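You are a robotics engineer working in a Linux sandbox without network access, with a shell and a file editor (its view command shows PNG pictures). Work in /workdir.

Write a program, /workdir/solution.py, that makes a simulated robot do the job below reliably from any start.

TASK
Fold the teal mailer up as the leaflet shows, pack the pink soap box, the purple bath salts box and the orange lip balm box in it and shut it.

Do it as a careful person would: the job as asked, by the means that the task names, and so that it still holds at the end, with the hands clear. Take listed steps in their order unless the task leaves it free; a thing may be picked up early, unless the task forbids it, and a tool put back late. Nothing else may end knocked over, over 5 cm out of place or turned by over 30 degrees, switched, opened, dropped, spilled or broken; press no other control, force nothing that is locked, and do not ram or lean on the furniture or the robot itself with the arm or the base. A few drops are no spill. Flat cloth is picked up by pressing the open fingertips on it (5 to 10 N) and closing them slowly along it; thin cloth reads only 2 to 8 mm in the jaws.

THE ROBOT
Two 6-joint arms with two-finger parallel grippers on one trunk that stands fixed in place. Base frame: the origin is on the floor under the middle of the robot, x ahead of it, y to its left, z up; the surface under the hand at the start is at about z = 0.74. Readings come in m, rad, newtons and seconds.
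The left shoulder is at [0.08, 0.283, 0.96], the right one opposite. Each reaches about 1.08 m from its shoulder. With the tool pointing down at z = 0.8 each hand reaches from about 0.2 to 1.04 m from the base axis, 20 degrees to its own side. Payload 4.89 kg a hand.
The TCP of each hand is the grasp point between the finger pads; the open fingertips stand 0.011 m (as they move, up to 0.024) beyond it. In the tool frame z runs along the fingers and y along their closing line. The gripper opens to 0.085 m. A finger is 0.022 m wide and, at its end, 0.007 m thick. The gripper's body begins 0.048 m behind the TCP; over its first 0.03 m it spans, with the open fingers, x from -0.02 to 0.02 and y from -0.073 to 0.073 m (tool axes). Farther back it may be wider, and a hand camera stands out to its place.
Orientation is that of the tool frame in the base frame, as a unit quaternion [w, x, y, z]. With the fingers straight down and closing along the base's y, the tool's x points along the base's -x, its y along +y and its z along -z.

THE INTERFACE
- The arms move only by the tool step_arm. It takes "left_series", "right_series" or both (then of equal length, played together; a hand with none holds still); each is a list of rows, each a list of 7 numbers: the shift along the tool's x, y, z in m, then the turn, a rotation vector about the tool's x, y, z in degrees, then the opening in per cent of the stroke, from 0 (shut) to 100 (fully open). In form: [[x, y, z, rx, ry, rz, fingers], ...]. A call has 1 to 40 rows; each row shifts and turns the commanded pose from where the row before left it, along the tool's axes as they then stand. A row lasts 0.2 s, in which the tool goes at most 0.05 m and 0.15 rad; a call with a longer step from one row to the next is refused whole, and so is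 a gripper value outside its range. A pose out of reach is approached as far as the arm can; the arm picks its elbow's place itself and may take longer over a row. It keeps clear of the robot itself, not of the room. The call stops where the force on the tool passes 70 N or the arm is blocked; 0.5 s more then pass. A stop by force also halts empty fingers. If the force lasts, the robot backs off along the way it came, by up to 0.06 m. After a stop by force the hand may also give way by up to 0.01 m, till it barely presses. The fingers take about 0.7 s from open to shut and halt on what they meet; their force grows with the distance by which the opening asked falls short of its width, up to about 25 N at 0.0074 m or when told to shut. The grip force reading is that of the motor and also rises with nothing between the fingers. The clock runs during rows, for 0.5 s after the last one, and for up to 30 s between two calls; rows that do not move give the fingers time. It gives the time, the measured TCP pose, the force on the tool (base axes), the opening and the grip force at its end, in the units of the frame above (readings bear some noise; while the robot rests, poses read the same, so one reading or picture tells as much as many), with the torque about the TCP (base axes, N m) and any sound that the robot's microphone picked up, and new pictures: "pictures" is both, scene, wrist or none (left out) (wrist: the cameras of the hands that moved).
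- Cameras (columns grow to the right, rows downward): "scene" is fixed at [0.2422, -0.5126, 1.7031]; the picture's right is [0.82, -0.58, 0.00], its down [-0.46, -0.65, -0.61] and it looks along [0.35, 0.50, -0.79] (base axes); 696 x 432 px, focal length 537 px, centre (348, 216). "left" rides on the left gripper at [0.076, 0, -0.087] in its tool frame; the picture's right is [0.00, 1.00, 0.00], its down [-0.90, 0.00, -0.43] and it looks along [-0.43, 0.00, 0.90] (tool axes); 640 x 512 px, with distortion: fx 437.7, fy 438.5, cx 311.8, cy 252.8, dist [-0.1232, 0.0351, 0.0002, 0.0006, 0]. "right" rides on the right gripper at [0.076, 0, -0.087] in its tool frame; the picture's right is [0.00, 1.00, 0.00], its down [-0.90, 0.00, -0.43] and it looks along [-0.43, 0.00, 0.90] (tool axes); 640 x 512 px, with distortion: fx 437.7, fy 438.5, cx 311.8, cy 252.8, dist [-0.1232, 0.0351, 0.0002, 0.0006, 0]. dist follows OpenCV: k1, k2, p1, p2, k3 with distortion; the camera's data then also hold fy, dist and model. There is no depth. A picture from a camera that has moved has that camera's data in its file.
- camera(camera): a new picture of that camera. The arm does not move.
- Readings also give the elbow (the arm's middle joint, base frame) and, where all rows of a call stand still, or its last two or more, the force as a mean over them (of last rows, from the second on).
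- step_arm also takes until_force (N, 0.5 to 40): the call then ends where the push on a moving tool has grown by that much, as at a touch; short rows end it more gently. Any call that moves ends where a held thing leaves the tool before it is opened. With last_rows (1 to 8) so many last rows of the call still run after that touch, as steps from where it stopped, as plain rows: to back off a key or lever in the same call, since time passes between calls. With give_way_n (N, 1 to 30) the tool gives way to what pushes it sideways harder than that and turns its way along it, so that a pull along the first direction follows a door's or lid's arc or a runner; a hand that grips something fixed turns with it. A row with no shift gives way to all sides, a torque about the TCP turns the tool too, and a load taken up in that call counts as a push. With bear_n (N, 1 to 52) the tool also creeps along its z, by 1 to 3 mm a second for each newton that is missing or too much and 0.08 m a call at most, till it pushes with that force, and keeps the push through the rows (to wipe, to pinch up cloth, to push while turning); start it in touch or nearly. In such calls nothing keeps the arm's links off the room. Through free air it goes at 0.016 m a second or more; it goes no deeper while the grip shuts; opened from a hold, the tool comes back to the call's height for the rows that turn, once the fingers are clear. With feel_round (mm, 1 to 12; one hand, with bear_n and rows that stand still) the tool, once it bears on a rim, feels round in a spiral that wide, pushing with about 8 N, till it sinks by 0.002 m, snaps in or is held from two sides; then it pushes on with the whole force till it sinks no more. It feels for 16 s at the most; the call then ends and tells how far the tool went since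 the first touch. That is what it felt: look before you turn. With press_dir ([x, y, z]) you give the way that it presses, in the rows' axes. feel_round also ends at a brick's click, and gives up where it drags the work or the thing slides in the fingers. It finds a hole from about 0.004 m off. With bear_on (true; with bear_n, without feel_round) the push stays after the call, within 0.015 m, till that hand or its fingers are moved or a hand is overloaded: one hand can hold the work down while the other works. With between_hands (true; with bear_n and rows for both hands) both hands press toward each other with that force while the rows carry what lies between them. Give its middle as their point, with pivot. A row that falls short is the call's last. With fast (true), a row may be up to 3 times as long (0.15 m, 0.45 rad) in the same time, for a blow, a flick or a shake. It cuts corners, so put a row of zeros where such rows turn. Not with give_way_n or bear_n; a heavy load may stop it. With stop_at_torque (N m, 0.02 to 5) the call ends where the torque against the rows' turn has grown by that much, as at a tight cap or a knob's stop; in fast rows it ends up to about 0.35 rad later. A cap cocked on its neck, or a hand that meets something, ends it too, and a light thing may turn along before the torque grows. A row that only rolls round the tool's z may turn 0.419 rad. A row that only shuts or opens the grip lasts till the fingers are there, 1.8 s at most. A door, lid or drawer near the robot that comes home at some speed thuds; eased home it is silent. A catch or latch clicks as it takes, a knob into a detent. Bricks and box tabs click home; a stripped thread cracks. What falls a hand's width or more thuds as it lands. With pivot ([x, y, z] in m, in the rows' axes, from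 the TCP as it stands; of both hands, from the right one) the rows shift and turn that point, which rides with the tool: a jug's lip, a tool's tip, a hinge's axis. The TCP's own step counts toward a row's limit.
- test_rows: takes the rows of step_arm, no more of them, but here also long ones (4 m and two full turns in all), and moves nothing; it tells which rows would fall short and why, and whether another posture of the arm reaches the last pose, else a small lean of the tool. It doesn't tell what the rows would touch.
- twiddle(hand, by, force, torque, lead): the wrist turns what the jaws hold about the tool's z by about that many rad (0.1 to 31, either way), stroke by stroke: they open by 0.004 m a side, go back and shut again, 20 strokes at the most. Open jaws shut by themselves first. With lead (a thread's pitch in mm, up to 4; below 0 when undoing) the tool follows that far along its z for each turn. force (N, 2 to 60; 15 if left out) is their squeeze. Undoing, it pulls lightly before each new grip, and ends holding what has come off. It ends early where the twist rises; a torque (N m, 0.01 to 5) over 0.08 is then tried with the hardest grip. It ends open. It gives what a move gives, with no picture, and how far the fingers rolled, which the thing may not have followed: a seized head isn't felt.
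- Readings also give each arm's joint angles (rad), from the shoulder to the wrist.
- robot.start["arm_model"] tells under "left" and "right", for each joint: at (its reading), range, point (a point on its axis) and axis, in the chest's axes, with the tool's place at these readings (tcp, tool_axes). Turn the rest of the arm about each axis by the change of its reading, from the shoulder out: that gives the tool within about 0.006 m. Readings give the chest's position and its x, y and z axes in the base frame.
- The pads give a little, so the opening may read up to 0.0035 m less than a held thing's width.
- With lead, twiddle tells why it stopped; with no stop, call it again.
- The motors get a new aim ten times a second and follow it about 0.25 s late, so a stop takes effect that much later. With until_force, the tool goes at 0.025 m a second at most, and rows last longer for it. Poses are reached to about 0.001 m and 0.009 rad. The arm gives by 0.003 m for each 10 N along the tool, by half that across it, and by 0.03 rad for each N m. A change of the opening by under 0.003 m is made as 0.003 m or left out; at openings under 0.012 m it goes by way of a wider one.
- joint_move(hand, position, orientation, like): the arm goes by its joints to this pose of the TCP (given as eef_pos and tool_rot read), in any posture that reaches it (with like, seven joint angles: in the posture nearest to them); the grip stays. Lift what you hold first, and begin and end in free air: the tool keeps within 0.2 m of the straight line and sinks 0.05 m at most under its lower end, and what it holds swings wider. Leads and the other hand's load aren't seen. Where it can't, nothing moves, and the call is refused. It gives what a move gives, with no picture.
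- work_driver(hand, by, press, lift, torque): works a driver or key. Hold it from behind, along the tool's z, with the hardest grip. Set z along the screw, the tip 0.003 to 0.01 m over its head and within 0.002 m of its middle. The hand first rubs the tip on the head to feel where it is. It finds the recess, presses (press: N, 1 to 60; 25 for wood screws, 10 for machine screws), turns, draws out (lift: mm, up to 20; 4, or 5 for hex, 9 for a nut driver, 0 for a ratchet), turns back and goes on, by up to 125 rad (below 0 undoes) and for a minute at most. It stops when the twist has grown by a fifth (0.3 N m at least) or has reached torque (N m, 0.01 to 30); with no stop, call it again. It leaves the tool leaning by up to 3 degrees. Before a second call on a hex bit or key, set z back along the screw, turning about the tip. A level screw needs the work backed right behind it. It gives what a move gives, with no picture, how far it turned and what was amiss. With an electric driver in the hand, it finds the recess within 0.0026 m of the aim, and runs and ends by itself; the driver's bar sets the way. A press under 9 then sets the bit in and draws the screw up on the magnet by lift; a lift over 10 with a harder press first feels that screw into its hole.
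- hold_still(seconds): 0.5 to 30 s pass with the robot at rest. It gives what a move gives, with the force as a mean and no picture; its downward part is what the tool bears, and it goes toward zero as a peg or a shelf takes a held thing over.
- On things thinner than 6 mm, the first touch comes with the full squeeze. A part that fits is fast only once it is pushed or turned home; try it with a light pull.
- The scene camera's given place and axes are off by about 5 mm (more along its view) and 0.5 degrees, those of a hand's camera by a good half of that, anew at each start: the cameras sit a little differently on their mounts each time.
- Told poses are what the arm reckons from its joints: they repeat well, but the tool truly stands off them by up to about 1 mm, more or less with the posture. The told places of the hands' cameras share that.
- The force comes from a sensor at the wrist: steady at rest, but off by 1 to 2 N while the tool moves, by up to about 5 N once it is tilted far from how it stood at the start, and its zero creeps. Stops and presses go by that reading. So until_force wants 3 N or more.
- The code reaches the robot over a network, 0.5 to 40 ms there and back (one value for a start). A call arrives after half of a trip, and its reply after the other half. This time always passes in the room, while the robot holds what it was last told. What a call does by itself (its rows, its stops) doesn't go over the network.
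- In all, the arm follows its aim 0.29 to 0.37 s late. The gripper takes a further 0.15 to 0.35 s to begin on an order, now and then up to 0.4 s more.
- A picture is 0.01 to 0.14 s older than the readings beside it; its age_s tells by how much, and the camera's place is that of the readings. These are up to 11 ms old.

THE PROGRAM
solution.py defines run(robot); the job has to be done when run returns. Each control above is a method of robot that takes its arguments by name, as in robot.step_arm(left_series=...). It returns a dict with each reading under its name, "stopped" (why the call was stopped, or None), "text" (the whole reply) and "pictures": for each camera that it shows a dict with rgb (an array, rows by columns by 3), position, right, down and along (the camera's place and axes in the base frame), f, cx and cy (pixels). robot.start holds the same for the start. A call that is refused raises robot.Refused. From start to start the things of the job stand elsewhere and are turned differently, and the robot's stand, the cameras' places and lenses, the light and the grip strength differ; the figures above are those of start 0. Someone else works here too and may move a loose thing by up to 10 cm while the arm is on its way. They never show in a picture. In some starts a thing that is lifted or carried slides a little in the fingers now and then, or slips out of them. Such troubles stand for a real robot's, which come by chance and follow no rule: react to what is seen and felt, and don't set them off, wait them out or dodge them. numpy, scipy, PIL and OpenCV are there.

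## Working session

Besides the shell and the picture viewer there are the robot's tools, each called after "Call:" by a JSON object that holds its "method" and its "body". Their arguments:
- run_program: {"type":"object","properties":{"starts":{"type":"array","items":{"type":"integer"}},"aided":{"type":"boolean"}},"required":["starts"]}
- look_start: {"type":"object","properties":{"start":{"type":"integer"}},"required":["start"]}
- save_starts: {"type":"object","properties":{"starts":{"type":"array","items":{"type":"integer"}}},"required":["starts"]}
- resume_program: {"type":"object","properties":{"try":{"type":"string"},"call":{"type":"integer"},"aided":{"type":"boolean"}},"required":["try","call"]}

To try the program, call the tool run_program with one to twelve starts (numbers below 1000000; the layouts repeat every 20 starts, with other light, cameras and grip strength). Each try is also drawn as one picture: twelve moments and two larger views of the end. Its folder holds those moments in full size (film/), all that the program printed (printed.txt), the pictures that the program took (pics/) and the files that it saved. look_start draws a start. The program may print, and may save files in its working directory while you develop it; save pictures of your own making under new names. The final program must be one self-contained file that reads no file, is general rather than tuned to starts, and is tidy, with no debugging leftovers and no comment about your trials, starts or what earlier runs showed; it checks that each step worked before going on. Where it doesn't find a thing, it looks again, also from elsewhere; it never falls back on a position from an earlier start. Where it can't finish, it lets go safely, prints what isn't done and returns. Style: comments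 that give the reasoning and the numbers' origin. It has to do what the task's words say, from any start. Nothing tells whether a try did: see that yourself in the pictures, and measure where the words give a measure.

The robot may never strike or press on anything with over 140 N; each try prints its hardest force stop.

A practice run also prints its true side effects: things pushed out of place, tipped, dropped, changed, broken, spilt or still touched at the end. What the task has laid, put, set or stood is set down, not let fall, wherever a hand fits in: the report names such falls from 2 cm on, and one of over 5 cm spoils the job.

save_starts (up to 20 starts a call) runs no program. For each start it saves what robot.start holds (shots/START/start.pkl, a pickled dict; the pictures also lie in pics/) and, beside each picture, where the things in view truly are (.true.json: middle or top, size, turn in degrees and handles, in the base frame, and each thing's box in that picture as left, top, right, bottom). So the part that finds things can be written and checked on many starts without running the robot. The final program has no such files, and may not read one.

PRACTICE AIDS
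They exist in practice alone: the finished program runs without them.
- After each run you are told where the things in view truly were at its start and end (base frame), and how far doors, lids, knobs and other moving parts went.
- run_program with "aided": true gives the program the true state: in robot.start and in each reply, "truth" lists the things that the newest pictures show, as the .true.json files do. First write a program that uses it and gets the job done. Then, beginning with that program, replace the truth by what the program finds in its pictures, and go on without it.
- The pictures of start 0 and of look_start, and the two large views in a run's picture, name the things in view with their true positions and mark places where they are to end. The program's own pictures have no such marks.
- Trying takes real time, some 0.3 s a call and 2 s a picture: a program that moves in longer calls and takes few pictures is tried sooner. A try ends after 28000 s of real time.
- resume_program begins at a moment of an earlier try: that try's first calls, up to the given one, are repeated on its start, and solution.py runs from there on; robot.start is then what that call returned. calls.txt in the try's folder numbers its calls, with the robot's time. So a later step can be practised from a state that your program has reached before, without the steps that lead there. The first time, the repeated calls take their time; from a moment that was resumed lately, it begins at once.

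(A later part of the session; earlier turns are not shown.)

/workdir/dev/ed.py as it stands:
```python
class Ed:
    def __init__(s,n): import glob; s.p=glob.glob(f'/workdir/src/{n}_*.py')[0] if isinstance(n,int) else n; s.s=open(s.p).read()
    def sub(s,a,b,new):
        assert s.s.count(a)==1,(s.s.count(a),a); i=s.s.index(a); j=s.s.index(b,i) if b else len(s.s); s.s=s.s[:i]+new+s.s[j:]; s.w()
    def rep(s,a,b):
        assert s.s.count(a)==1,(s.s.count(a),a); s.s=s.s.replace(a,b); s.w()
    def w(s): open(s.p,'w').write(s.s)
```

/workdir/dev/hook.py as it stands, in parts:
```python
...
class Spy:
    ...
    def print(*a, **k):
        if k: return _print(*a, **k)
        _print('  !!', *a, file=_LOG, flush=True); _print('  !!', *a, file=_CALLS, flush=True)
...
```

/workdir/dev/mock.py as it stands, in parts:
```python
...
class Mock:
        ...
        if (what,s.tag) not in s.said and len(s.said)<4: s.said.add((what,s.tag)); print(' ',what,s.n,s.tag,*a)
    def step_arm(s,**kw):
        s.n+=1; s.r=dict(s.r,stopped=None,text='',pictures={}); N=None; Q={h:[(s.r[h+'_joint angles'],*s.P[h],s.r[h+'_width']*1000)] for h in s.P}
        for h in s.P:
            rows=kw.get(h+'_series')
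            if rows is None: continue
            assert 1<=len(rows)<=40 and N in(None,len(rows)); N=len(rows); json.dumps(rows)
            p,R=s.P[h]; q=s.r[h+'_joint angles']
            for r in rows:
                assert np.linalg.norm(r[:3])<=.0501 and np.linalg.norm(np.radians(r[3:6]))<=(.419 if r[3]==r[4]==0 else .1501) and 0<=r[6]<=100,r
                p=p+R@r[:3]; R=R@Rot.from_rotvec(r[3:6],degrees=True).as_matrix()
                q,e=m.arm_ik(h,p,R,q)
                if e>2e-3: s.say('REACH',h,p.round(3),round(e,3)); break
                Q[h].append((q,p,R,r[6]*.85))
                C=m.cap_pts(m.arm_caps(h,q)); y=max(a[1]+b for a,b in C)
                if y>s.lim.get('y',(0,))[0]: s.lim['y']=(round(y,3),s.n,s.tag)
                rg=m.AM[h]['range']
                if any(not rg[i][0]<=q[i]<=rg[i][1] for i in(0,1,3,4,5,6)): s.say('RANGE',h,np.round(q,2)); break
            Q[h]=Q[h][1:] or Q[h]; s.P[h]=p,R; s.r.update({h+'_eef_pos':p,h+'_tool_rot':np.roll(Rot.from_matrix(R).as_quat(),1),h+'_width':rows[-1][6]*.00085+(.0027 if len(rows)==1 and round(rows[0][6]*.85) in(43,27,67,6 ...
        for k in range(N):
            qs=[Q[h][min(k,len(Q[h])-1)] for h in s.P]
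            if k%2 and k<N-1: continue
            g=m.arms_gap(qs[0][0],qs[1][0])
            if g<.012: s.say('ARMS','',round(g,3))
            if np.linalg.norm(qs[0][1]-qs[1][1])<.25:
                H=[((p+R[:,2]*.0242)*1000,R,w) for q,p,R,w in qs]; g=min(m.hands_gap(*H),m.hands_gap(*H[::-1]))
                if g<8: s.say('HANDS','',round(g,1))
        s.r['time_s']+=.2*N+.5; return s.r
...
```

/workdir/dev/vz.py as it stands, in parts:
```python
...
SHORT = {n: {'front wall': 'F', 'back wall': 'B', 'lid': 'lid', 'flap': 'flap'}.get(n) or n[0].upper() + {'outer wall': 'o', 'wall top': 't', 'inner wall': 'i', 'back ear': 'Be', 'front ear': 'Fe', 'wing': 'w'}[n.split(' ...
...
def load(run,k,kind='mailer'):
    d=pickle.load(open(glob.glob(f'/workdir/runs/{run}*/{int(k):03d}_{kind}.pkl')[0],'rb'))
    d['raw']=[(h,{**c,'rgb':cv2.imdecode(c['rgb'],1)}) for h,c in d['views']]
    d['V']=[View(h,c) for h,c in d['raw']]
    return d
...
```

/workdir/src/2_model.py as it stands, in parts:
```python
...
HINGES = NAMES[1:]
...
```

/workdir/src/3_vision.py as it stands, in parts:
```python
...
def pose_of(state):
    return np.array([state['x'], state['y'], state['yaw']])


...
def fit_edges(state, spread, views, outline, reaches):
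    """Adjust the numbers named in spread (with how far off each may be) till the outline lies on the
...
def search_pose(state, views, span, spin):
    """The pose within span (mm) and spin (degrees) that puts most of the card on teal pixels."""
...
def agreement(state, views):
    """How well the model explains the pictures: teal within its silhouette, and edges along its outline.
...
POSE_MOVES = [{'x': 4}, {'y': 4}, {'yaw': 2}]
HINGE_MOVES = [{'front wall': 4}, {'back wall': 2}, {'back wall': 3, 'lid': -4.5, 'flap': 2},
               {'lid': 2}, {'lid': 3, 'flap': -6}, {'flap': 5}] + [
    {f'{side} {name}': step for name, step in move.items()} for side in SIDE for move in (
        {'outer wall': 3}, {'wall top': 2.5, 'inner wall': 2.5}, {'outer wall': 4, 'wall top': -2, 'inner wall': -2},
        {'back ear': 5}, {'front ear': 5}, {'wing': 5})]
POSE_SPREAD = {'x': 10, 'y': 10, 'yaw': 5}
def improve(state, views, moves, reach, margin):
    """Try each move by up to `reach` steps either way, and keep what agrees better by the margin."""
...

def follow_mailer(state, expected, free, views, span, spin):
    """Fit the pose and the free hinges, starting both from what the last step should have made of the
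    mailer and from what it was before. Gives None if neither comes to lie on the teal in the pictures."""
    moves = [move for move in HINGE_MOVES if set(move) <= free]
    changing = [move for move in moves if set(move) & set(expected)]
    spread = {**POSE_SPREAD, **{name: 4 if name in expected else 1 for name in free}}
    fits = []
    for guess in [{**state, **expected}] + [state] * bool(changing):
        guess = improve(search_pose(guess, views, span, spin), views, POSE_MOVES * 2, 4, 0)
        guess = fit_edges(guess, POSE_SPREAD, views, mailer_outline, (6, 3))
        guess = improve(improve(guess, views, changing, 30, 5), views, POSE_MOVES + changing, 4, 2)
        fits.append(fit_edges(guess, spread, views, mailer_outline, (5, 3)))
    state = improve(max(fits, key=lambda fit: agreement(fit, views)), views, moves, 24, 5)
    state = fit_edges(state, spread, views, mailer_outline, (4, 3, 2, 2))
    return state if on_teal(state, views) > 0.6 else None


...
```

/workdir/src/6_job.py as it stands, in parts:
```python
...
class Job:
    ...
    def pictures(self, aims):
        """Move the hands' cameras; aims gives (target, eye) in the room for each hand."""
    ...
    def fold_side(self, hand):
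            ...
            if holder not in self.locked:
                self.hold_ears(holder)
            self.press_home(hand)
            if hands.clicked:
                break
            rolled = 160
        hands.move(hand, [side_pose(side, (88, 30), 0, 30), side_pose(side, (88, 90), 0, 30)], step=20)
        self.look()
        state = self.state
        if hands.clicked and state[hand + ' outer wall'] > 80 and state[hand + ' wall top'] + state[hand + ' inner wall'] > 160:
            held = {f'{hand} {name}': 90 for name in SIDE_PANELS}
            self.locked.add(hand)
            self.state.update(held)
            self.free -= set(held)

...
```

View /workdir/view/t.png

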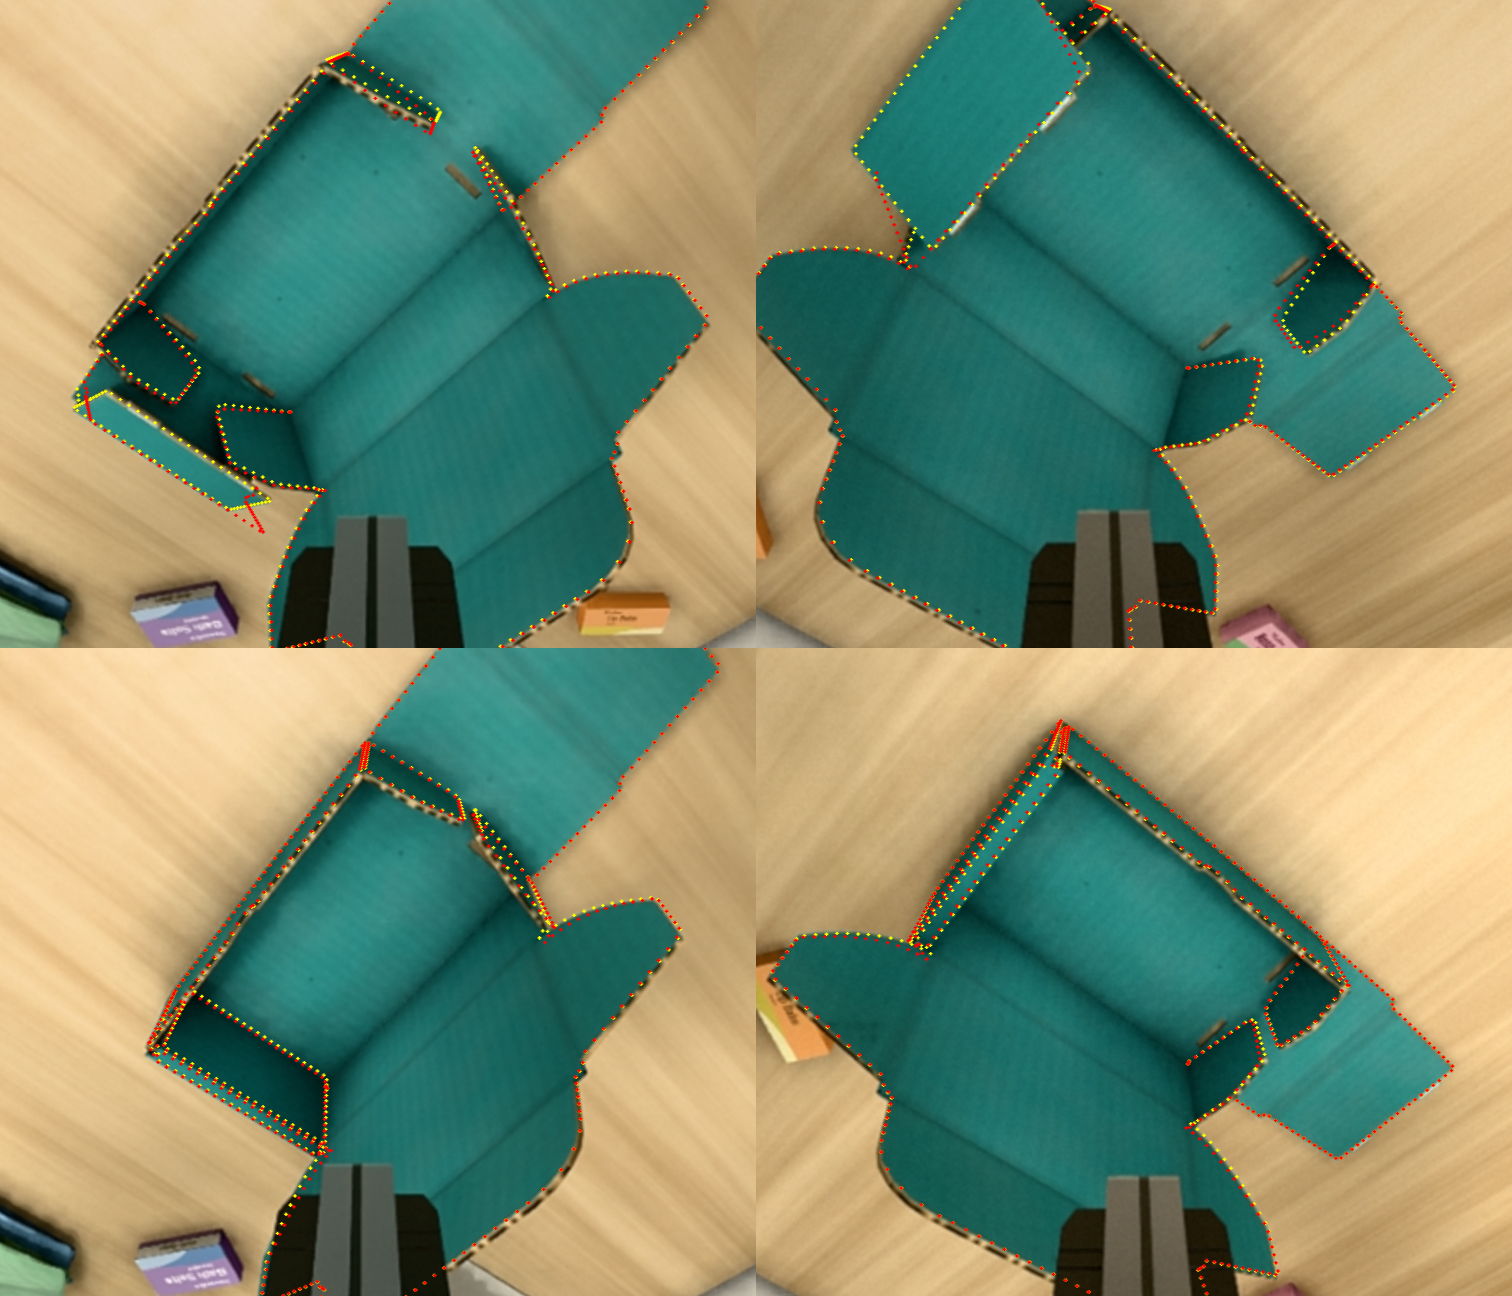

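```bash
cd /workdir; cat > /tmp/e.py <<'EOF'
exec(open('/workdir/dev/ed.py').read())
e=Ed(3)
e.sub("def follow_mailer(","        guess = improve(search_pose",'''def follow_mailer(state, expected, free, views, span, spin):
    """Fit the pose and the free hinges. The last step may have worked, sprung back or missed, so the fit
    starts from each of these. Gives None if none of them comes to lie on the teal in the pictures."""
    moves = [move for move in HINGE_MOVES if set(move) <= free]
    changing = [move for move in moves if set(move) & set(expected)]
    spread = {**POSE_SPREAD, **dict.fromkeys(sorted(free), 4)}
    fits = []
    for share in (1, 0.56, 0) if changing else (1,):
        guess = {**state, **{name: state[name] + share * (value - state[name]) for name, value in expected.items()}}
''')
e.rep("views, changing, 30, 5)","views, changing, 10, 5)")
EOF
python3 /tmp/e.py; export OMP_NUM_THREADS=1 OPENBLAS_NUM_THREADS=1; time CHAIN=1 python3 dev/vt.py 060 055_start19:1-14 055_start3:1-18; dev/mk; python3 dev/mock.py 3 | tail -n 3
```

```text
060_3:17 8.5s e(1 -0 0.6) RBe=90(+6)? Ri=179(-51)
060_3:18 9.3s e(1 -2 -0.1) LFe=90(+4) RBe=90(+6)? Ri=179(-54)
060_3:21 2.9s e(1 -1 0.2) RBe=90(+6)? Ri=179(-16)
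060_3:23 2.7s e(1 -1 0.2) RBe=90(+6)? Ri=179(-16)
060_3:28 3.0s e(1 -1 0.2) RBe=90(+6)? Ri=179(-16)
060_3:31 3.2s e(1 -1 0.3) RBe=90(+6)? Ri=179(-16)
060_3:33 3.2s e(1 -1 0.3) RBe=90(+6)? Ri=179(-16)
060_3:36 3.0s e(1 -1 -0.0) RBe=90(+6)? Ri=179(-15)
060_3:38 2.8s e(1 -1 0.0) RBe=90(+6)? Ri=179(-15)
060_3:39 4.9s e(1 -1 0.0) RBe=90(+6)? Ri=179(-16)
060_3:40 5.1s e(1 -0 0.1) RBe=90(+6)? Ri=179(-15)
060_3:41 6.6s e(1 -2 0.1) RBe=90(+6)? Ri=179(-15) lid=-0(-4)
060_3:42 7.2s e(2 -1 -0.3) Lw=90(+14) RBe=90(+6)? Ri=179(-14) flap=90(+21)? lid=90(+4)
060_6:14 4.0s e(-0 2 -0.6) flap=14(-4)?
060_6:16 3.4s e(-0 2 -0.7) flap=14(-4)?
060_6:17 3.5s e(0 2 -0.8) flap=14(-4)?
75 looks; time mean 2.7 max 9.3
  ARMS 65 fold the back wall up  0.009
3 ok 515 862 590 {'y': (np.float64(0.578), 1, '')}
  !! Stopped: could not lock the right wall. Not done: lock the right wall, lock the left wall, pack the purple bath salts box, pack the orange lip balm box, pack the pink soap box, fold the right wing in, fold the left wing in, fold the flap in, shut the lid.
real	2m7.626s
user	3m37.223s
sys	0m0.582s
```

```bash
cd /workdir; cat > /tmp/h.py <<'EOF'
exec(open('/workdir/dev/vz.py').read())
d=load('060_start3',17); views=d['V']; state=d['prior']; expected=d['expected']
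free={n for n in HINGES if abs(state[n])>3}|set(expected)
moves = [move for move in HINGE_MOVES if set(move) <= free]
changing = [move for move in moves if set(move) & set(expected)]
spread = {**POSE_SPREAD, **dict.fromkeys(sorted(free), 4)}
def sh(t,g): print(t,pose_of(g),*[f'{SHORT[n]}={g[n]:.0f}' for n in HINGES if n in free],round(agreement(g,views)))
sh('T',{**state,**d['T']})
for share in (1,.56):
    guess = {**state, **{name: state[name] + share * (value - state[name]) for name, value in expected.items()}}
    guess = improve(search_pose(guess, views, 130,45), views, POSE_MOVES * 2, 4, 0); sh('a',guess)
    guess = fit_edges(guess, POSE_SPREAD, views, mailer_outline, (6, 3)); sh('b',guess)
    guess=improve(guess, views, changing, 10, 5); sh('c',guess)
    guess = improve(guess, views, POSE_MOVES + changing, 4, 2); sh('d',guess)
    guess=fit_edges(guess, spread, views, mailer_outline, (5, 3)); sh('e',guess)
    guess=improve(guess, views, moves, 24, 5); sh('f',guess)
EOF
python3 /tmp/h.py; grep -n "text" dev/mock.py | cut -c1-220
```

```text
T [459.  17. -85.] F=88 B=91 lid=-1 flap=13 LBe=80 LFe=80 Ro=90 Rt=94 Ri=86 RBe=90 RFe=90 1233
a [464.  17. -83.] F=89 B=88 lid=7 flap=14 LBe=80 LFe=83 Ro=90 Rt=90 Ri=90 RBe=90 RFe=90 1062
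b [460.9  17.  -84. ] F=89 B=88 lid=7 flap=14 LBe=80 LFe=83 Ro=90 Rt=90 Ri=90 RBe=90 RFe=90 1142
c [460.9  17.  -84. ] F=89 B=86 lid=7 flap=14 LBe=80 LFe=83 Ro=90 Rt=90 Ri=90 RBe=90 RFe=90 1207
d [460.9  17.  -84. ] F=89 B=89 lid=3 flap=16 LBe=80 LFe=83 Ro=90 Rt=90 Ri=90 RBe=90 RFe=90 1210
e [460.2  17.  -84.4] F=88 B=89 lid=2 flap=17 LBe=81 LFe=80 Ro=90 Rt=90 Ri=90 RBe=90 RFe=90 1228
f [460.2  17.  -84.4] F=88 B=89 lid=2 flap=12 LBe=81 LFe=80 Ro=90 Rt=90 Ri=90 RBe=90 RFe=90 1240
a [456.   36.  -85.7] F=81 B=80 lid=7 flap=14 LBe=80 LFe=83 Ro=50 Rt=50 Ri=50 RBe=85 RFe=87 732
b [457.1  38.  -84.7] F=81 B=80 lid=7 flap=14 LBe=80 LFe=83 Ro=50 Rt=50 Ri=50 RBe=85 RFe=87 736
c [457.1  38.  -84.7] F=89 B=84 lid=7 flap=14 LBe=80 LFe=83 Ro=68 Rt=50 Ri=50 RBe=85 RFe=87 943
d [457.1  22.  -84.7] F=89 B=87 lid=3 flap=16 LBe=80 LFe=83 Ro=80 Rt=60 Ri=60 RBe=85 RFe=87 1086
e [459.9  17.5 -84.5] F=88 B=89 lid=2 flap=14 LBe=80 LFe=81 Ro=86 Rt=60 Ri=63 RBe=87 RFe=87 1217
f [459.9  17.5 -84.5] F=88 B=89 lid=2 flap=14 LBe=80 LFe=81 Ro=89 Rt=90 Ri=93 RBe=87 RFe=87 1238
18:        s.n+=1; s.r=dict(s.r,stopped=None,text='',pictures={}); N=None; Q={h:[(s.r[h+'_joint angles'],*s.P[h],s.r[h+'_width']*1000)] for h in s.P}
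55:    def camera(s,camera): return dict(pictures={camera:s.start['pictures'][camera]},truth=s.r['truth'],text='')
```

```bash
cd /workdir; cat > /tmp/e.py <<'EOF'
exec(open('/workdir/dev/ed.py').read())
e=Ed(6)
e.sub("        state = self.state\n        if hands.clicked","            held =","        if hands.clicked and self.state[hand + ' outer wall'] > 78:\n")
e=Ed('/workdir/dev/mock.py')
print([l for l in e.s.split('\n') if 'def step_arm' in l])
EOF
python3 /tmp/e.py; sed -i "s/stopped=None,text='',pictures={}); N=None/stopped=None,text='click'*((kw.get('bear_n') or 0)>50),pictures={}); N=None/" dev/mock.py; sed -n 16,18p dev/mock.py | cut -c1-200; dev/mk;  python3 dev/mock.py 10 | tail -n 3
```

```text
['    def step_arm(s,**kw):']
        if (what,s.tag) not in s.said and len(s.said)<4: s.said.add((what,s.tag)); print(' ',what,s.n,s.tag,*a)
    def step_arm(s,**kw):
        s.n+=1; s.r=dict(s.r,stopped=None,text='click'*((kw.get('bear_n') or 0)>50),pictures={}); N=None; Q={h:[(s.r[h+'_joint angles'],*s.P[h],s.r[h+'_width']*1000)] for h in s.P}
  ARMS 66 fold the back wall up  0.009
10 ok 246 591 650 {'y': (np.float64(0.623), 102, 'fold the left ears in')}
```

Call:
{"method": "run_program", "body": {"starts": [10,6,4], "aided": true}}

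```text
start 10: the program ran to its end; ended at 1066 s after 449 calls; force stops 0; side effects: none; picture: runs/061_start10/film.png
truly, at the start (base frame, m): teal mailer middle [0.539, 0.219, 0.741], turned 18.0 degrees; pink soap box middle [0.668, 0.481, 0.75], turned -36.0 degrees; teal mailer inside top [0.538, 0.223, 0.743], turned 18.0 degrees; purple bath salts box middle [0.565, 0.0, 0.749], turned 11.0 degrees; orange lip balm box middle [0.629, -0.125, 0.749], turned -159.0 degrees; teal mailer front wall middle [0.566, 0.135, 0.741], turned to 0.0 degrees (shut 90.0, open 0.0); teal mailer left front ear middle [0.456, 0.101, 0.741], turned to -0.0 degrees (shut 90.0, open 0.0); teal mailer lid middle [0.485, 0.387, 0.741], turned to -0.0 degrees (shut 90.0, open 0.0); teal mailer right front ear middle [0.675, 0.171, 0.741], turned to -0.0 degrees (shut 90.0, open 0.0); teal mailer tuck flap middle [0.459, 0.467, 0.741], turned to -0.0 degrees (shut 90.0, open 0.0); teal mailer right lid wing middle [0.586, 0.42, 0.741], turned to 0.0 degrees (shut 90.0, open 0.0); teal mailer back wall middle [0.512, 0.304, 0.741], turned to -0.0 degrees (shut 90.0, open 0.0); teal mailer left outer wall middle [0.419, 0.181, 0.741], turned to -0.0 degrees (shut 90.0, open 0.0); teal mailer left lid wing middle [0.384, 0.355, 0.741], turned to 0.0 degrees (shut 90.0, open 0.0); teal mailer left wall top middle [0.385, 0.17, 0.741], turned to 0.0 degrees (shut 90.0, open 0.0); teal mailer right back ear middle [0.622, 0.338, 0.741], turned to 0.0 degrees (shut 90.0, open 0.0)
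truly, at the end (base frame, m): teal mailer middle [0.476, 0.095, 0.741], turned -90.0 degrees; teal mailer left wall top middle [0.476, 0.185, 0.806], turned to 93.3 degrees (shut 90.0, open 0.0); teal mailer right wall top middle [0.476, 0.005, 0.806], turned to 94.7 degrees (shut 90.0, open 0.0); teal mailer lid middle [0.476, 0.095, 0.806], turned to 89.2 degrees (shut 90.0, open 0.0); teal mailer left lid wing middle [0.476, 0.177, 0.782], turned to 90.4 degrees (shut 90.0, open 0.0); teal mailer right lid wing middle [0.476, 0.012, 0.782], turned to 88.2 degrees (shut 90.0, open 0.0); teal mailer left front ear middle [0.444, 0.185, 0.773], turned to 89.5 degrees (shut 90.0, open 0.0); teal mailer right front ear middle [0.444, 0.005, 0.773], turned to 89.5 degrees (shut 90.0, open 0.0); teal mailer left inner wall middle [0.476, 0.182, 0.774], turned to 86.1 degrees (shut 90.0, open 0.0); teal mailer left outer wall middle [0.476, 0.189, 0.774], turned to 89.6 degrees (shut 90.0, open 0.0); teal mailer right inner wall middle [0.476, 0.008, 0.774], turned to 85.6 degrees (shut 90.0, open 0.0); teal mailer right outer wall middle [0.476, 0.002, 0.774], turned to 89.6 degrees (shut 90.0, open 0.0); teal mailer tuck flap middle [0.422, 0.095, 0.777], turned to 90.4 degrees (shut 90.0, open 0.0); teal mailer front wall middle [0.419, 0.095, 0.774], turned to 89.2 degrees (shut 90.0, open 0.0); teal mailer back wall middle [0.532, 0.095, 0.774], turned to 91.1 degrees (shut 90.0, open 0.0)
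truly, parts that move: teal mailer front wall turns from 90 (shut) to 0 (open) degrees: 0 at the start, 0 to 136.6 on the way, 89.2 at the end; teal mailer left front ear turns from 90 (shut) to 0 (open) degrees: -0 at the start, -3.8 to 144.8 on the way, 89.5 at the end; teal mailer lid turns from 90 (shut) to 0 (open) degrees: -0 at the start, -1.9 to 89.2 on the way, 89.2 at the end; teal mailer right front ear turns from 90 (shut) to 0 (open) degrees: -0 at the start, -3.8 to 142.9 on the way, 89.5 at the end; teal mailer tuck flap turns from 90 (shut) to 0 (open) degrees: -0 at the start, -0 to 119.5 on the way, 90.4 at the end; teal mailer right lid wing turns from 90 (shut) to 0 (open) degrees: 0 at the start, -0.8 to 153.1 on the way, 88.2 at the end; teal mailer back wall turns from 90 (shut) to 0 (open) degrees: -0 at the start, -0 to 91.1 on the way, 91.1 at the end; teal mailer left outer wall turns from 90 (shut) to 0 (open) degrees: -0 at the start, -0 to 90.5 on the way, 89.6 at the end

start 6: the program ran to its end; ended at 1145 s after 469 calls; force stops 0; side effects: none; picture: runs/061_start6/film.png
truly, at the start (base frame, m): teal mailer middle [0.742, 0.197, 0.741], turned -100.0 degrees; pink soap box middle [0.94, 0.46, 0.75], turned -129.0 degrees; teal mailer inside top [0.746, 0.197, 0.743], turned -100.0 degrees; purple bath salts box middle [0.854, -0.009, 0.749], turned -127.0 degrees; orange lip balm box middle [0.828, -0.174, 0.749], turned -39.0 degrees; small folded green t-shirt middle [0.703, -0.353, 0.771], turned -89.0 degrees; small folded blue t-shirt middle [0.701, -0.35, 0.75], turned -91.0 degrees; teal mailer left front ear middle [0.676, 0.326, 0.741], turned to -0.0 degrees (shut 90.0, open 0.0);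 teal mailer front wall middle [0.655, 0.213, 0.741], turned to 0.0 degrees (shut 90.0, open 0.0); teal mailer right inner wall middle [0.707, 0.003, 0.741], turned to 0.0 degrees (shut 90.0, open 0.0); teal mailer left outer wall middle [0.764, 0.321, 0.741], turned to -0.0 degrees (shut 90.0, open 0.0); teal mailer left wall top middle [0.77, 0.357, 0.741], turned to 0.0 degrees (shut 90.0, open 0.0); teal mailer left inner wall middle [0.777, 0.392, 0.741], turned to 0.0 degrees (shut 90.0, open 0.0); teal mailer right wall top middle [0.714, 0.038, 0.741], turned to 0.0 degrees (shut 90.0, open 0.0); teal mailer right front ear middle [0.635, 0.1, 0.741], turned to -0.0 degrees (shut 90.0, open 0.0); teal mailer right outer wall middle [0.72, 0.073, 0.741], turned to -0.0 degrees (shut 90.0, open 0.0)
truly, at the end (base frame, m): teal mailer middle [0.743, 0.197, 0.741], turned -48.0 degrees; pink soap box middle [0.726, 0.194, 0.753], turned -139.0 degrees; teal mailer inside top [0.746, 0.199, 0.743], turned -48.0 degrees; orange lip balm box middle [0.698, 0.241, 0.752], turned 45.0 degrees; teal mailer tuck flap middle [0.695, 0.153, 0.863], turned to 40.4 degrees (shut 90.0, open 0.0); teal mailer left lid wing middle [0.685, 0.256, 0.817], turned to 88.7 degrees (shut 90.0, open 0.0); teal mailer lid middle [0.75, 0.203, 0.837], turned to 55.4 degrees (shut 90.0, open 0.0); teal mailer left wall top middle [0.683, 0.264, 0.806], turned to 93.4 degrees (shut 90.0, open 0.0); teal mailer left outer wall middle [0.681, 0.266, 0.774], turned to 89.6 degrees (shut 90.0, open 0.0); teal mailer left inner wall middle [0.686, 0.261, 0.774], turned to 86.0 degrees (shut 90.0, open 0.0); teal mailer right lid wing middle [0.795, 0.132, 0.817], turned to 89.0 degrees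 (shut 90.0, open 0.0); teal mailer front wall middle [0.701, 0.159, 0.774], turned to 90.7 degrees (shut 90.0, open 0.0); teal mailer right wall top middle [0.803, 0.129, 0.806], turned to 92.8 degrees (shut 90.0, open 0.0); teal mailer back wall middle [0.785, 0.234, 0.774], turned to 91.1 degrees (shut 90.0, open 0.0); teal mailer right outer wall middle [0.805, 0.127, 0.774], turned to 89.6 degrees (shut 90.0, open 0.0)
truly, parts that move: teal mailer left front ear turns from 90 (shut) to 0 (open) degrees: -0 at the start, -7.5 to 143.6 on the way, 89.5 at the end; teal mailer front wall turns from 90 (shut) to 0 (open) degrees: 0 at the start, 0 to 138.6 on the way, 90.7 at the end; teal mailer right inner wall turns from 90 (shut) to 0 (open) degrees: 0 at the start, 0 to 127 on the way, 86.6 at the end; teal mailer left outer wall turns from 90 (shut) to 0 (open) degrees: -0 at the start, -0 to 90.4 on the way, 89.6 at the end; teal mailer left wall top turns from 90 (shut) to 0 (open) degrees: 0 at the start, -1.3 to 94.9 on the way, 93.4 at the end; teal mailer left inner wall turns from 90 (shut) to 0 (open) degrees: 0 at the start, 0 to 124.4 on the way, 86 at the end; teal mailer right wall top turns from 90 (shut) to 0 (open) degrees: 0 at the start, -1.4 to 94.7 on the way, 92.8 at the end; teal mailer right front ear turns from 90 (shut) to 0 (open) degrees: -0 at the start, -7.5 to 144.2 on the way, 89.5 at the end

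start 4: the program ran to its end; ended at 1362 s after 546 calls; force stops 1, the hardest at 70 N; side effects: none; picture: runs/061_start4/film.png
truly, at the start (base frame, m): teal mailer middle [0.497, 0.249, 0.741], turned 132.0 degrees; pink soap box middle [0.653, 0.419, 0.75], turned -169.0 degrees; teal mailer inside top [0.494, 0.247, 0.743], turned 132.0 degrees; purple bath salts box middle [0.654, 0.025, 0.749], turned -32.0 degrees; orange lip balm box middle [0.664, -0.162, 0.749], turned -3.0 degrees; teal mailer right front ear middle [0.485, 0.394, 0.741], turned to -0.0 degrees (shut 90.0, open 0.0); teal mailer front wall middle [0.563, 0.309, 0.741], turned to 0.0 degrees (shut 90.0, open 0.0); teal mailer right outer wall middle [0.413, 0.343, 0.741], turned to -0.0 degrees (shut 90.0, open 0.0); teal mailer right wall top middle [0.389, 0.37, 0.741], turned to 0.0 degrees (shut 90.0, open 0.0); teal mailer right inner wall middle [0.365, 0.396, 0.741], turned to 0.0 degrees (shut 90.0, open 0.0); teal mailer right back ear middle [0.355, 0.277, 0.741], turned to 0.0 degrees (shut 90.0, open 0.0); teal mailer left front ear middle [0.639, 0.222, 0.741], turned to -0.0 degrees (shut 90.0, open 0.0); teal mailer back wall middle [0.43, 0.19, 0.741], turned to -0.0 degrees (shut 90.0, open 0.0); teal mailer left outer wall middle [0.581, 0.156, 0.741], turned to -0.0 degrees (shut 90.0, open 0.0); teal mailer left lid wing middle [0.436, 0.053, 0.741], turned to 0.0 degrees (shut 90.0, open 0.0); teal mailer left back ear middle [0.508, 0.105, 0.741], turned to 0.0 degrees (shut 90.0, open 0.0)
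truly, at the end (base frame, m): teal mailer middle [0.502, 0.095, 0.741], turned -85.0 degrees; pink soap box middle [0.719, 0.422, 0.75], turned -169.0 degrees; teal mailer inside top [0.506, 0.095, 0.743], turned -85.0 degrees; purple bath salts box middle [0.87, 0.179, 0.749], turned -31.0 degrees; orange lip balm box middle [0.664, -0.162, 0.749], turned -3.0 degrees; teal mailer tuck flap middle [0.533, 0.097, 0.932], turned to 56.7 degrees (shut 90.0, open 0.0); teal mailer left lid wing middle [0.549, 0.205, 0.862], turned to -0.6 degrees (shut 90.0, open 0.0); teal mailer right lid wing middle [0.568, -0.006, 0.862], turned to 0.1 degrees (shut 90.0, open 0.0); teal mailer lid middle [0.558, 0.1, 0.861], turned to 2.6 degrees (shut 90.0, open 0.0); teal mailer left inner wall middle [0.491, 0.212, 0.819], turned to 27.5 degrees (shut 90.0, open 0.0); teal mailer right wall top middle [0.51, 0.005, 0.806], turned to 91.5 degrees (shut 90.0, open 0.0); teal mailer left wall top middle [0.489, 0.233, 0.791], turned to 57.1 degrees (shut 90.0, open 0.0); teal mailer left front ear middle [0.462, 0.183, 0.773], turned to 86.0 degrees (shut 90.0, open 0.0); teal mailer front wall middle [0.445, 0.089, 0.774], turned to 89.9 degrees (shut 90.0, open 0.0); teal mailer right inner wall middle [0.509, 0.008, 0.774], turned to 87.9 degrees (shut 90.0, open 0.0); teal mailer right outer wall middle [0.51, 0.001, 0.774], turned to 89.6 degrees (shut 90.0, open 0.0)
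truly, parts that move: teal mailer right front ear turns from 90 (shut) to 0 (open) degrees: -0 at the start, -3.3 to 144 on the way, 89.5 at the end; teal mailer front wall turns from 90 (shut) to 0 (open) degrees: 0 at the start, 0 to 136.3 on the way, 89.9 at the end; teal mailer right outer wall turns from 90 (shut) to 0 (open) degrees: -0 at the start, -0 to 90.5 on the way, 89.6 at the end; teal mailer right wall top turns from 90 (shut) to 0 (open) degrees: 0 at the start, -0.4 to 94.7 on the way, 91.5 at the end; teal mailer right inner wall turns from 90 (shut) to 0 (open) degrees: 0 at the start, 0 to 123.3 on the way, 87.9 at the end; teal mailer right back ear turns from 90 (shut) to 0 (open) degrees: 0 at the start, -5.8 to 141.5 on the way, 89.5 at the end; teal mailer left front ear turns from 90 (shut) to 0 (open) degrees: -0 at the start, -3.3 to 146.9 on the way, 86 at the end; teal mailer back wall turns from 90 (shut) to 0 (open) degrees: -0 at the start, -0 to 91.2 on the way, 88.5 at the end
```

```bash
cd /workdir; cut -c1-200 runs/061_start10/log.txt | grep -v "^  item.*err" ; echo; cut -c1-200 runs/061_start6/log.txt | grep -v "^  item.*err"
```

```text
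  look 1 (resume 7) 3.3s (534.4 217.5 17.7) err(-4.6 -1.5 -0.3)
table front 300 wall 635 places [[450.0, 110.0, -90.0], [450.0, 110.0, -90.0], [450.0, 85.0, -90.0]]
== bring the mailer into reach [9] 6s
  pick purple right span 46 cam -169 lean 0 at (560.1 -2.2 11.4)
    held w45.6 f6.1
  look 6 (resume 21) 0.7s (537.2 214.5 17.7) err(-1.8 -4.5 -0.3)
  pick pink left span 46 cam 144 lean 28 at (665.2 477.4 143.8)
    held w46.0 f18.1
  look 8 (resume 35) 0.7s (535.0 219.1 17.8) err(-4.0 0.1 -0.3)
  drag (535.0 219.1 17.8) -> (450.0 110.0 -90.0)
  look 9 (resume 47) 0.7s (501.1 53.0 -30.0) err(0.1 -2.0 -0.1)
== bring the mailer into reach [49] 103s
  pick orange right span 30 cam -159 lean 0 at (628.0 -129.2 20.7)
    held w29.5 f7.2
  !! bring the mailer into reach: stopped in row 4 (right hand): the held thing left the tool; the commanded pose is now the measured one
  look 11 (resume 59) 0.7s (505.5 50.3 -30.1) err(4.5 -4.7 -0.1)
== bring the mailer into reach [61] 123s
  drag (505.5 50.3 -30.1) -> (450.0 110.0 -90.0)
  look 12 (resume 71) 0.7s (448.8 97.4 -70.9) err(-4.2 1.4 -0.1)
== bring the mailer into reach [73] 151s
  drag (448.8 97.4 -70.9) -> (450.0 110.0 -90.0)
  look 13 (resume 81) 0.6s (455.0 97.9 -83.9) err(-2.0 -2.1 1.0)
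== calibrate the cameras [83] 171s
  mounts (1.6 1.5 0.3 -0.2 -0.0 -0.5 2.1 0.4 -5.4 -0.3 0.3 -0.2) True
  look 14 (resume 93) 0.6s (455.3 99.2 -84.4) err(-1.7 -0.8 0.6)
== fold the front wall up [95] 188s
  look 15 (resume 112) 2.3s (454.7 98.2 -84.4) err(-1.3 -1.8 0.6)
== fold the front wall up [114] 239s
  look 16 (resume 131) 2.5s (455.0 97.6 -84.3) err(-1.0 -1.4 0.7) F=77
== fold the back wall up [133] 292s
  look 17 (resume 162) 4.8s (449.6 94.9 -84.3) err(-1.4 -1.1 0.7)
== fold the back wall up [164] 370s
  look 18 (resume 193) 4.9s (445.9 92.7 -84.3) err(-1.1 -1.3 0.7) B=38(-3)? lid=4(+5) flap=15(-7)
== fold the back wall up [195] 451s
  look 19 (resume 206) 3.9s (445.3 91.3 -84.1) err(-0.7 -1.7 0.8) B=77 flap=15
== fold the right ears in [208] 493s
  look 20 (resume 224) 4.2s (445.2 92.7 -84.4) err(-0.8 -1.3 0.6) F=70 B=70 RBe=80 RFe=81
== fold the left ears in [226] 539s
  look 21 (resume 243) 4.9s (444.8 91.5 -84.0) err(-1.2 -1.5 0.9) LBe=79 LFe=82
== lock the right wall [245] 586s
    [287] 689s press_home: R(88.4 11.3 11.4) F(5.5 -0.2 49.2) w9.6 | M(-2 5 0) F=88 Rt=92 Ri=89 heard: click, click
  look 22 (resume 292) 8.5s (452.9 86.9 -79.1) err(0.9 -1.1 0.9) F=88 B=89 lid=1 LBe=76 LFe=77 Ro=90 Ri=179 RBe=90 RFe=90(-4)
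== bring the mailer into reach [294] 698s
  drag (452.9 86.9 -79.1) -> (450.0 85.0 -90.0)
  look 23 (resume 302) 2.4s (452.6 81.4 -85.6) err(-1.4 -0.6 0.4)
== lock the left wall [304] 729s
    [324] 783s press_home: L(-90.5 12.0 13.3) F(-0.9 0.4 29.9) w9.6 | M(-0 4 1) Lt=80 Li=100 heard: click, click
  look 24 (resume 330) 8.4s (459.7 86.8 -88.9) err(0.7 -1.2 1.1) lid=1 Lo=90 Li=179 LBe=90 LFe=90
== pack the purple bath salts box [332] 794s
  pick purple left span 46 cam 147 lean 0 at (820.9 -5.2 146.5)
    held w45.6 f7.4
  !! pack the purple bath salts box: stopped in row 10 (left hand): the held thing left the tool; the commanded pose is now the measured one
  look 27 (resume 342) 2.0s (459.4 86.3 -89.1) err(0.4 -1.7 0.9)
== pack the purple bath salts box [344] 825s
  item 29 purple span 130: none
  pick purple left span 46 cam 146 lean 0 at (817.0 169.2 146.2)
    held w45.6 f5.1
  look 31 (resume 366) 2.0s (464.6 85.1 -91.9) err(0.6 -1.9 0.1)
== pack the orange lip balm box [368] 869s
  pick orange right span 30 cam -152 lean 0 at (638.4 -147.4 27.7)
    held w29.5 f6.4
  look 35 (resume 381) 1.9s (470.2 96.4 -87.1) err(1.2 -1.6 0.9)
== pack the pink soap box [383] 898s
  pick pink left span 46 cam 144 lean 0 at (781.6 418.6 144.3)
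    held w46.0 f18.5
    [392] 923s carry: L(-9.0 2.1 23.4) F(0.4 0.2 -0.1) w46.8 | M(3 4 -4) stopped in row 3 (left hand): the force on the tool changed by as much as w
  look 39 (resume 396) 1.8s (475.1 91.6 -90.7) err(1.1 -2.4 0.3)
== fold the right wing in [398] 930s
  look 41 (resume 408) 4.0s (475.5 93.0 -90.6) err(-1.5 -1.0 0.4) Rw=87
== fold the left wing in [410] 963s
  look 42 (resume 420) 4.3s (476.1 93.4 -90.0) err(1.1 -1.6 1.0) lid=1(-3) Lw=90
== fold the flap in [422] 998s
  look 43 (resume 433) 5.4s (476.5 93.3 -89.7) err(0.5 -1.7 0.3) lid=1(-3) flap=55
== shut the lid [435] 1026s
  look 44 (resume 447) 5.8s (474.9 93.4 -89.9) err(-1.1 -1.6 0.1) lid=89 flap=90(+20) Lw=90(+14) Rw=88(+16)
  !! The mailer is folded, packed and shut.
end [449] 1066s

  look 1 (resume 7) 3.3s (743.8 197.4 -100.3) err(1.8 0.4 -0.1)
table front 495 wall 640 places [[640.0, 110.0, -90.0], [540.0, 160.0, -90.0], [595.0, 90.0, -90.0]]
== bring the mailer into reach [9] 6s
  pick purple right span 46 cam -127 lean -15 at (856.6 -8.0 52.7)
    held w45.7 f6.8
  !! bring the mailer into reach: stopped in row 8 (right hand): the held thing left the tool; the commanded pose is now the measured one
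  look 6 (resume 19) 0.7s (744.1 197.4 -100.3) err(2.1 0.4 -0.1)
== bring the mailer into reach [21] 41s
  drag (744.1 197.4 -100.3) -> (640.0 110.0 -90.0)
  look 7 (resume 28) 0.6s (631.3 118.4 -90.0) err(-1.7 -0.6 0.0)
== calibrate the cameras [30] 63s
  mounts (-0.3 -0.1 0.5 0.1 0.0 0.1 1.6 3.7 -0.9 0.1 -0.2 0.2) True
  look 8 (resume 40) 0.6s (633.2 120.9 -90.4) err(0.2 1.9 -0.4)
== fold the front wall up [42] 80s
  look 9 (resume 59) 2.5s (632.8 120.7 -90.3) err(-0.2 1.7 -0.3) F=80
== bring the mailer into reach [61] 134s
  drag (632.8 120.7 -90.3) -> (540.0 160.0 -90.0)
  look 10 (resume 70) 0.9s (532.4 161.5 -91.5) err(0.4 1.5 -0.5)
== fold the back wall up [72] 158s
  look 11 (resume 101) 5.0s (526.5 160.5 -91.2) err(0.5 1.5 -0.2) B=34 lid=9 flap=12
== fold the back wall up [103] 238s
  look 12 (resume 115) 4.0s (525.2 158.8 -91.3) err(0.2 0.8 -0.5) B=75
== bring the mailer into reach [117] 280s
  drag (525.2 158.8 -91.3) -> (595.0 90.0 -90.0)
  look 13 (resume 125) 1.5s (604.4 87.6 -87.3) err(0.4 1.6 -0.2) B=69
== fold the right ears in [127] 307s
  look 14 (resume 144) 4.1s (603.8 88.6 -87.2) err(0.8 1.6 -0.1) F=72 RBe=80 RFe=82
== fold the left ears in [146] 351s
  look 15 (resume 163) 4.5s (603.9 86.9 -87.3) err(0.9 1.9 -0.3) LBe=79 LFe=82
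== lock the right wall [165] 402s
    [206] 509s press_home: R(89.6 11.1 13.6) F(3.4 -4.1 30.7) w9.7 | M(0 7 -1) Rt=80 Ri=100 heard: click, click
  look 16 (resume 212) 8.8s (611.2 84.3 -84.6) err(1.2 2.3 -0.6) F=88 B=91 lid=-1 LBe=76(+3) LFe=80(+3) Ro=90 Ri=179 RBe=90 RFe=90
== lock the left wall [214] 520s
    [236] 586s press_home: L(-89.1 11.5 12.2) F(-3.6 -2.8 48.6) w9.7 | M(2 3 0) F=89 B=89 Lt=92 Li=88 heard: click, click
  look 17 (resume 241) 8.1s (613.3 86.0 -85.4) err(1.3 2.0 -0.4) Lo=90 Li=179 LBe=90 LFe=90
== pack the purple bath salts box [243] 595s
  pick purple right span 46 cam -151 lean 0 at (824.5 -67.4 28.5)
    [249] 615s pick: R(824.6 -67.5 17.3) F(0.0 -0.6 1.0) w70.9 |  stopped in row 5 (right hand): the force on the tool changed by as much as 
  !! pack the purple bath salts box: the fingers met something above the table
  look 20 (resume 251) 1.9s (613.0 86.0 -85.4) err(1.0 2.0 -0.4)
== pack the purple bath salts box [253] 620s
  pick purple right span 46 cam -152 lean 0 at (816.6 -52.7 28.0)
    held w45.7 f6.6
  look 23 (resume 266) 2.0s (615.2 90.5 -82.3) err(1.2 2.5 -0.3)
== pack the orange lip balm box [268] 648s
  pick orange right span 30 cam 141 lean 0 at (828.8 -171.6 140.8)
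    held w29.5 f6.7
  look 27 (resume 281) 2.0s (615.7 90.5 -81.9) err(0.7 1.5 0.1)
== pack the pink soap box [283] 679s
  pick pink left span 46 cam -129 lean -15 at (942.1 460.4 50.9)
    held w46.1 f17.8
  look 32 (resume 298) 2.0s (615.6 90.9 -81.9) err(0.6 1.9 0.1)
== pack the pink soap box [300] 709s
  pick pink left span 46 cam -130 lean 0 at (914.8 438.1 50.3)
    held w46.1 f17.4
  !! pack the pink soap box: stopped in row 9 (left hand): the held thing left the tool; the commanded pose is now the measured one
  look 35 (resume 310) 2.0s (616.0 90.9 -81.9) err(1.0 1.9 0.1)
== pack the pink soap box [312] 733s
  pick pink left span 46 cam -148 lean 0 at (772.2 397.1 32.2)
    held w46.1 f18.0
    [321] 755s carry: L(-8.7 2.3 14.8) F(0.5 0.5 -0.1) w46.1 | M(2 -0 -0) stopped in row 4 (left hand): the force on the tool changed by as much as w
  look 38 (resume 325) 1.9s (616.2 91.5 -82.3) err(0.2 2.5 -0.3)
== fold the right wing in [327] 763s
  look 40 (resume 337) 4.2s (616.5 91.4 -82.3) err(0.5 2.4 -0.3) Rw=89
== fold the left wing in [339] 796s
  look 41 (resume 349) 4.5s (616.8 89.2 -82.4) err(0.8 2.2 -0.4) B=89(+3)? lid=-1(-4) Lw=89
== fold the flap in [351] 830s
  look 42 (resume 362) 5.5s (618.0 86.5 -82.7) err(1.0 2.5 0.3) B=89(+3)? lid=0(-6) flap=55(+3)
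== shut the lid [364] 859s
  look 43 (resume 378) 6.9s (624.0 85.1 -83.9) err(1.0 1.1 0.1) B=89 lid=56 flap=26(+4)
== fold the flap in [380] 902s
  look 44 (resume 391) 5.6s (657.0 102.4 -76.8) err(2.0 -0.6 -0.8) flap=40
== shut the lid [393] 939s
  look 45 (resume 406) 6.8s (656.6 103.6 -76.8) err(0.6 0.6 -0.8) flap=38
== fold the flap in [408] 980s
  look 46 (resume 419) 5.3s (690.8 136.2 -67.5) err(1.8 -0.8 -0.5)
== shut the lid [421] 1012s
  look 47 (resume 433) 7.1s (690.8 137.3 -67.4) err(0.8 0.3 -0.4) Rw=89(+4)
== fold the flap in [435] 1052s
  look 48 (resume 446) 5.6s (720.4 164.5 -57.5) err(1.4 1.5 -0.5) Rw=89(+4)
== fold the flap in [448] 1086s
  look 49 (resume 459) 4.5s (745.4 196.6 -48.5) err(2.4 -0.4 -0.5) Rw=89(+4)
== shut the lid [461] 1121s
    [462] 1129s shut_lid: L(-86.3 -25.2 302.8) F(-0.1 1.8 -0.8) w28.4 R(137.1 -81.2 295.0) F(-0.1 0.5 -2.1) w21.2 | M(-2 -1 1) right hand out of reach, approached as far as the arm can: row 11 (row 11
  !! shut the lid: out of reach
  look 50 (resume 463) 5.9s (745.2 196.7 -48.5) err(2.2 -0.3 -0.5) Rw=89(+4)
== shut the lid [465] 1132s
    [466] 1141s shut_lid: L(-86.2 -21.8 303.9) F(1.2 1.6 -1.8) w28.8 R(140.1 -77.3 295.3) F(0.4 0.7 -1.7) w20.5 | M(-2 -1 0) right hand out of reach, approached as far as the arm can: row 11 (row 11: 
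  !! shut the lid: out of reach
  look 51 (resume 467) 5.9s (745.2 196.7 -48.5) err(2.2 -0.3 -0.5) Rw=89
  !! Stopped: could not shut the lid. Not done: shut the lid.
end [469] 1145s
```

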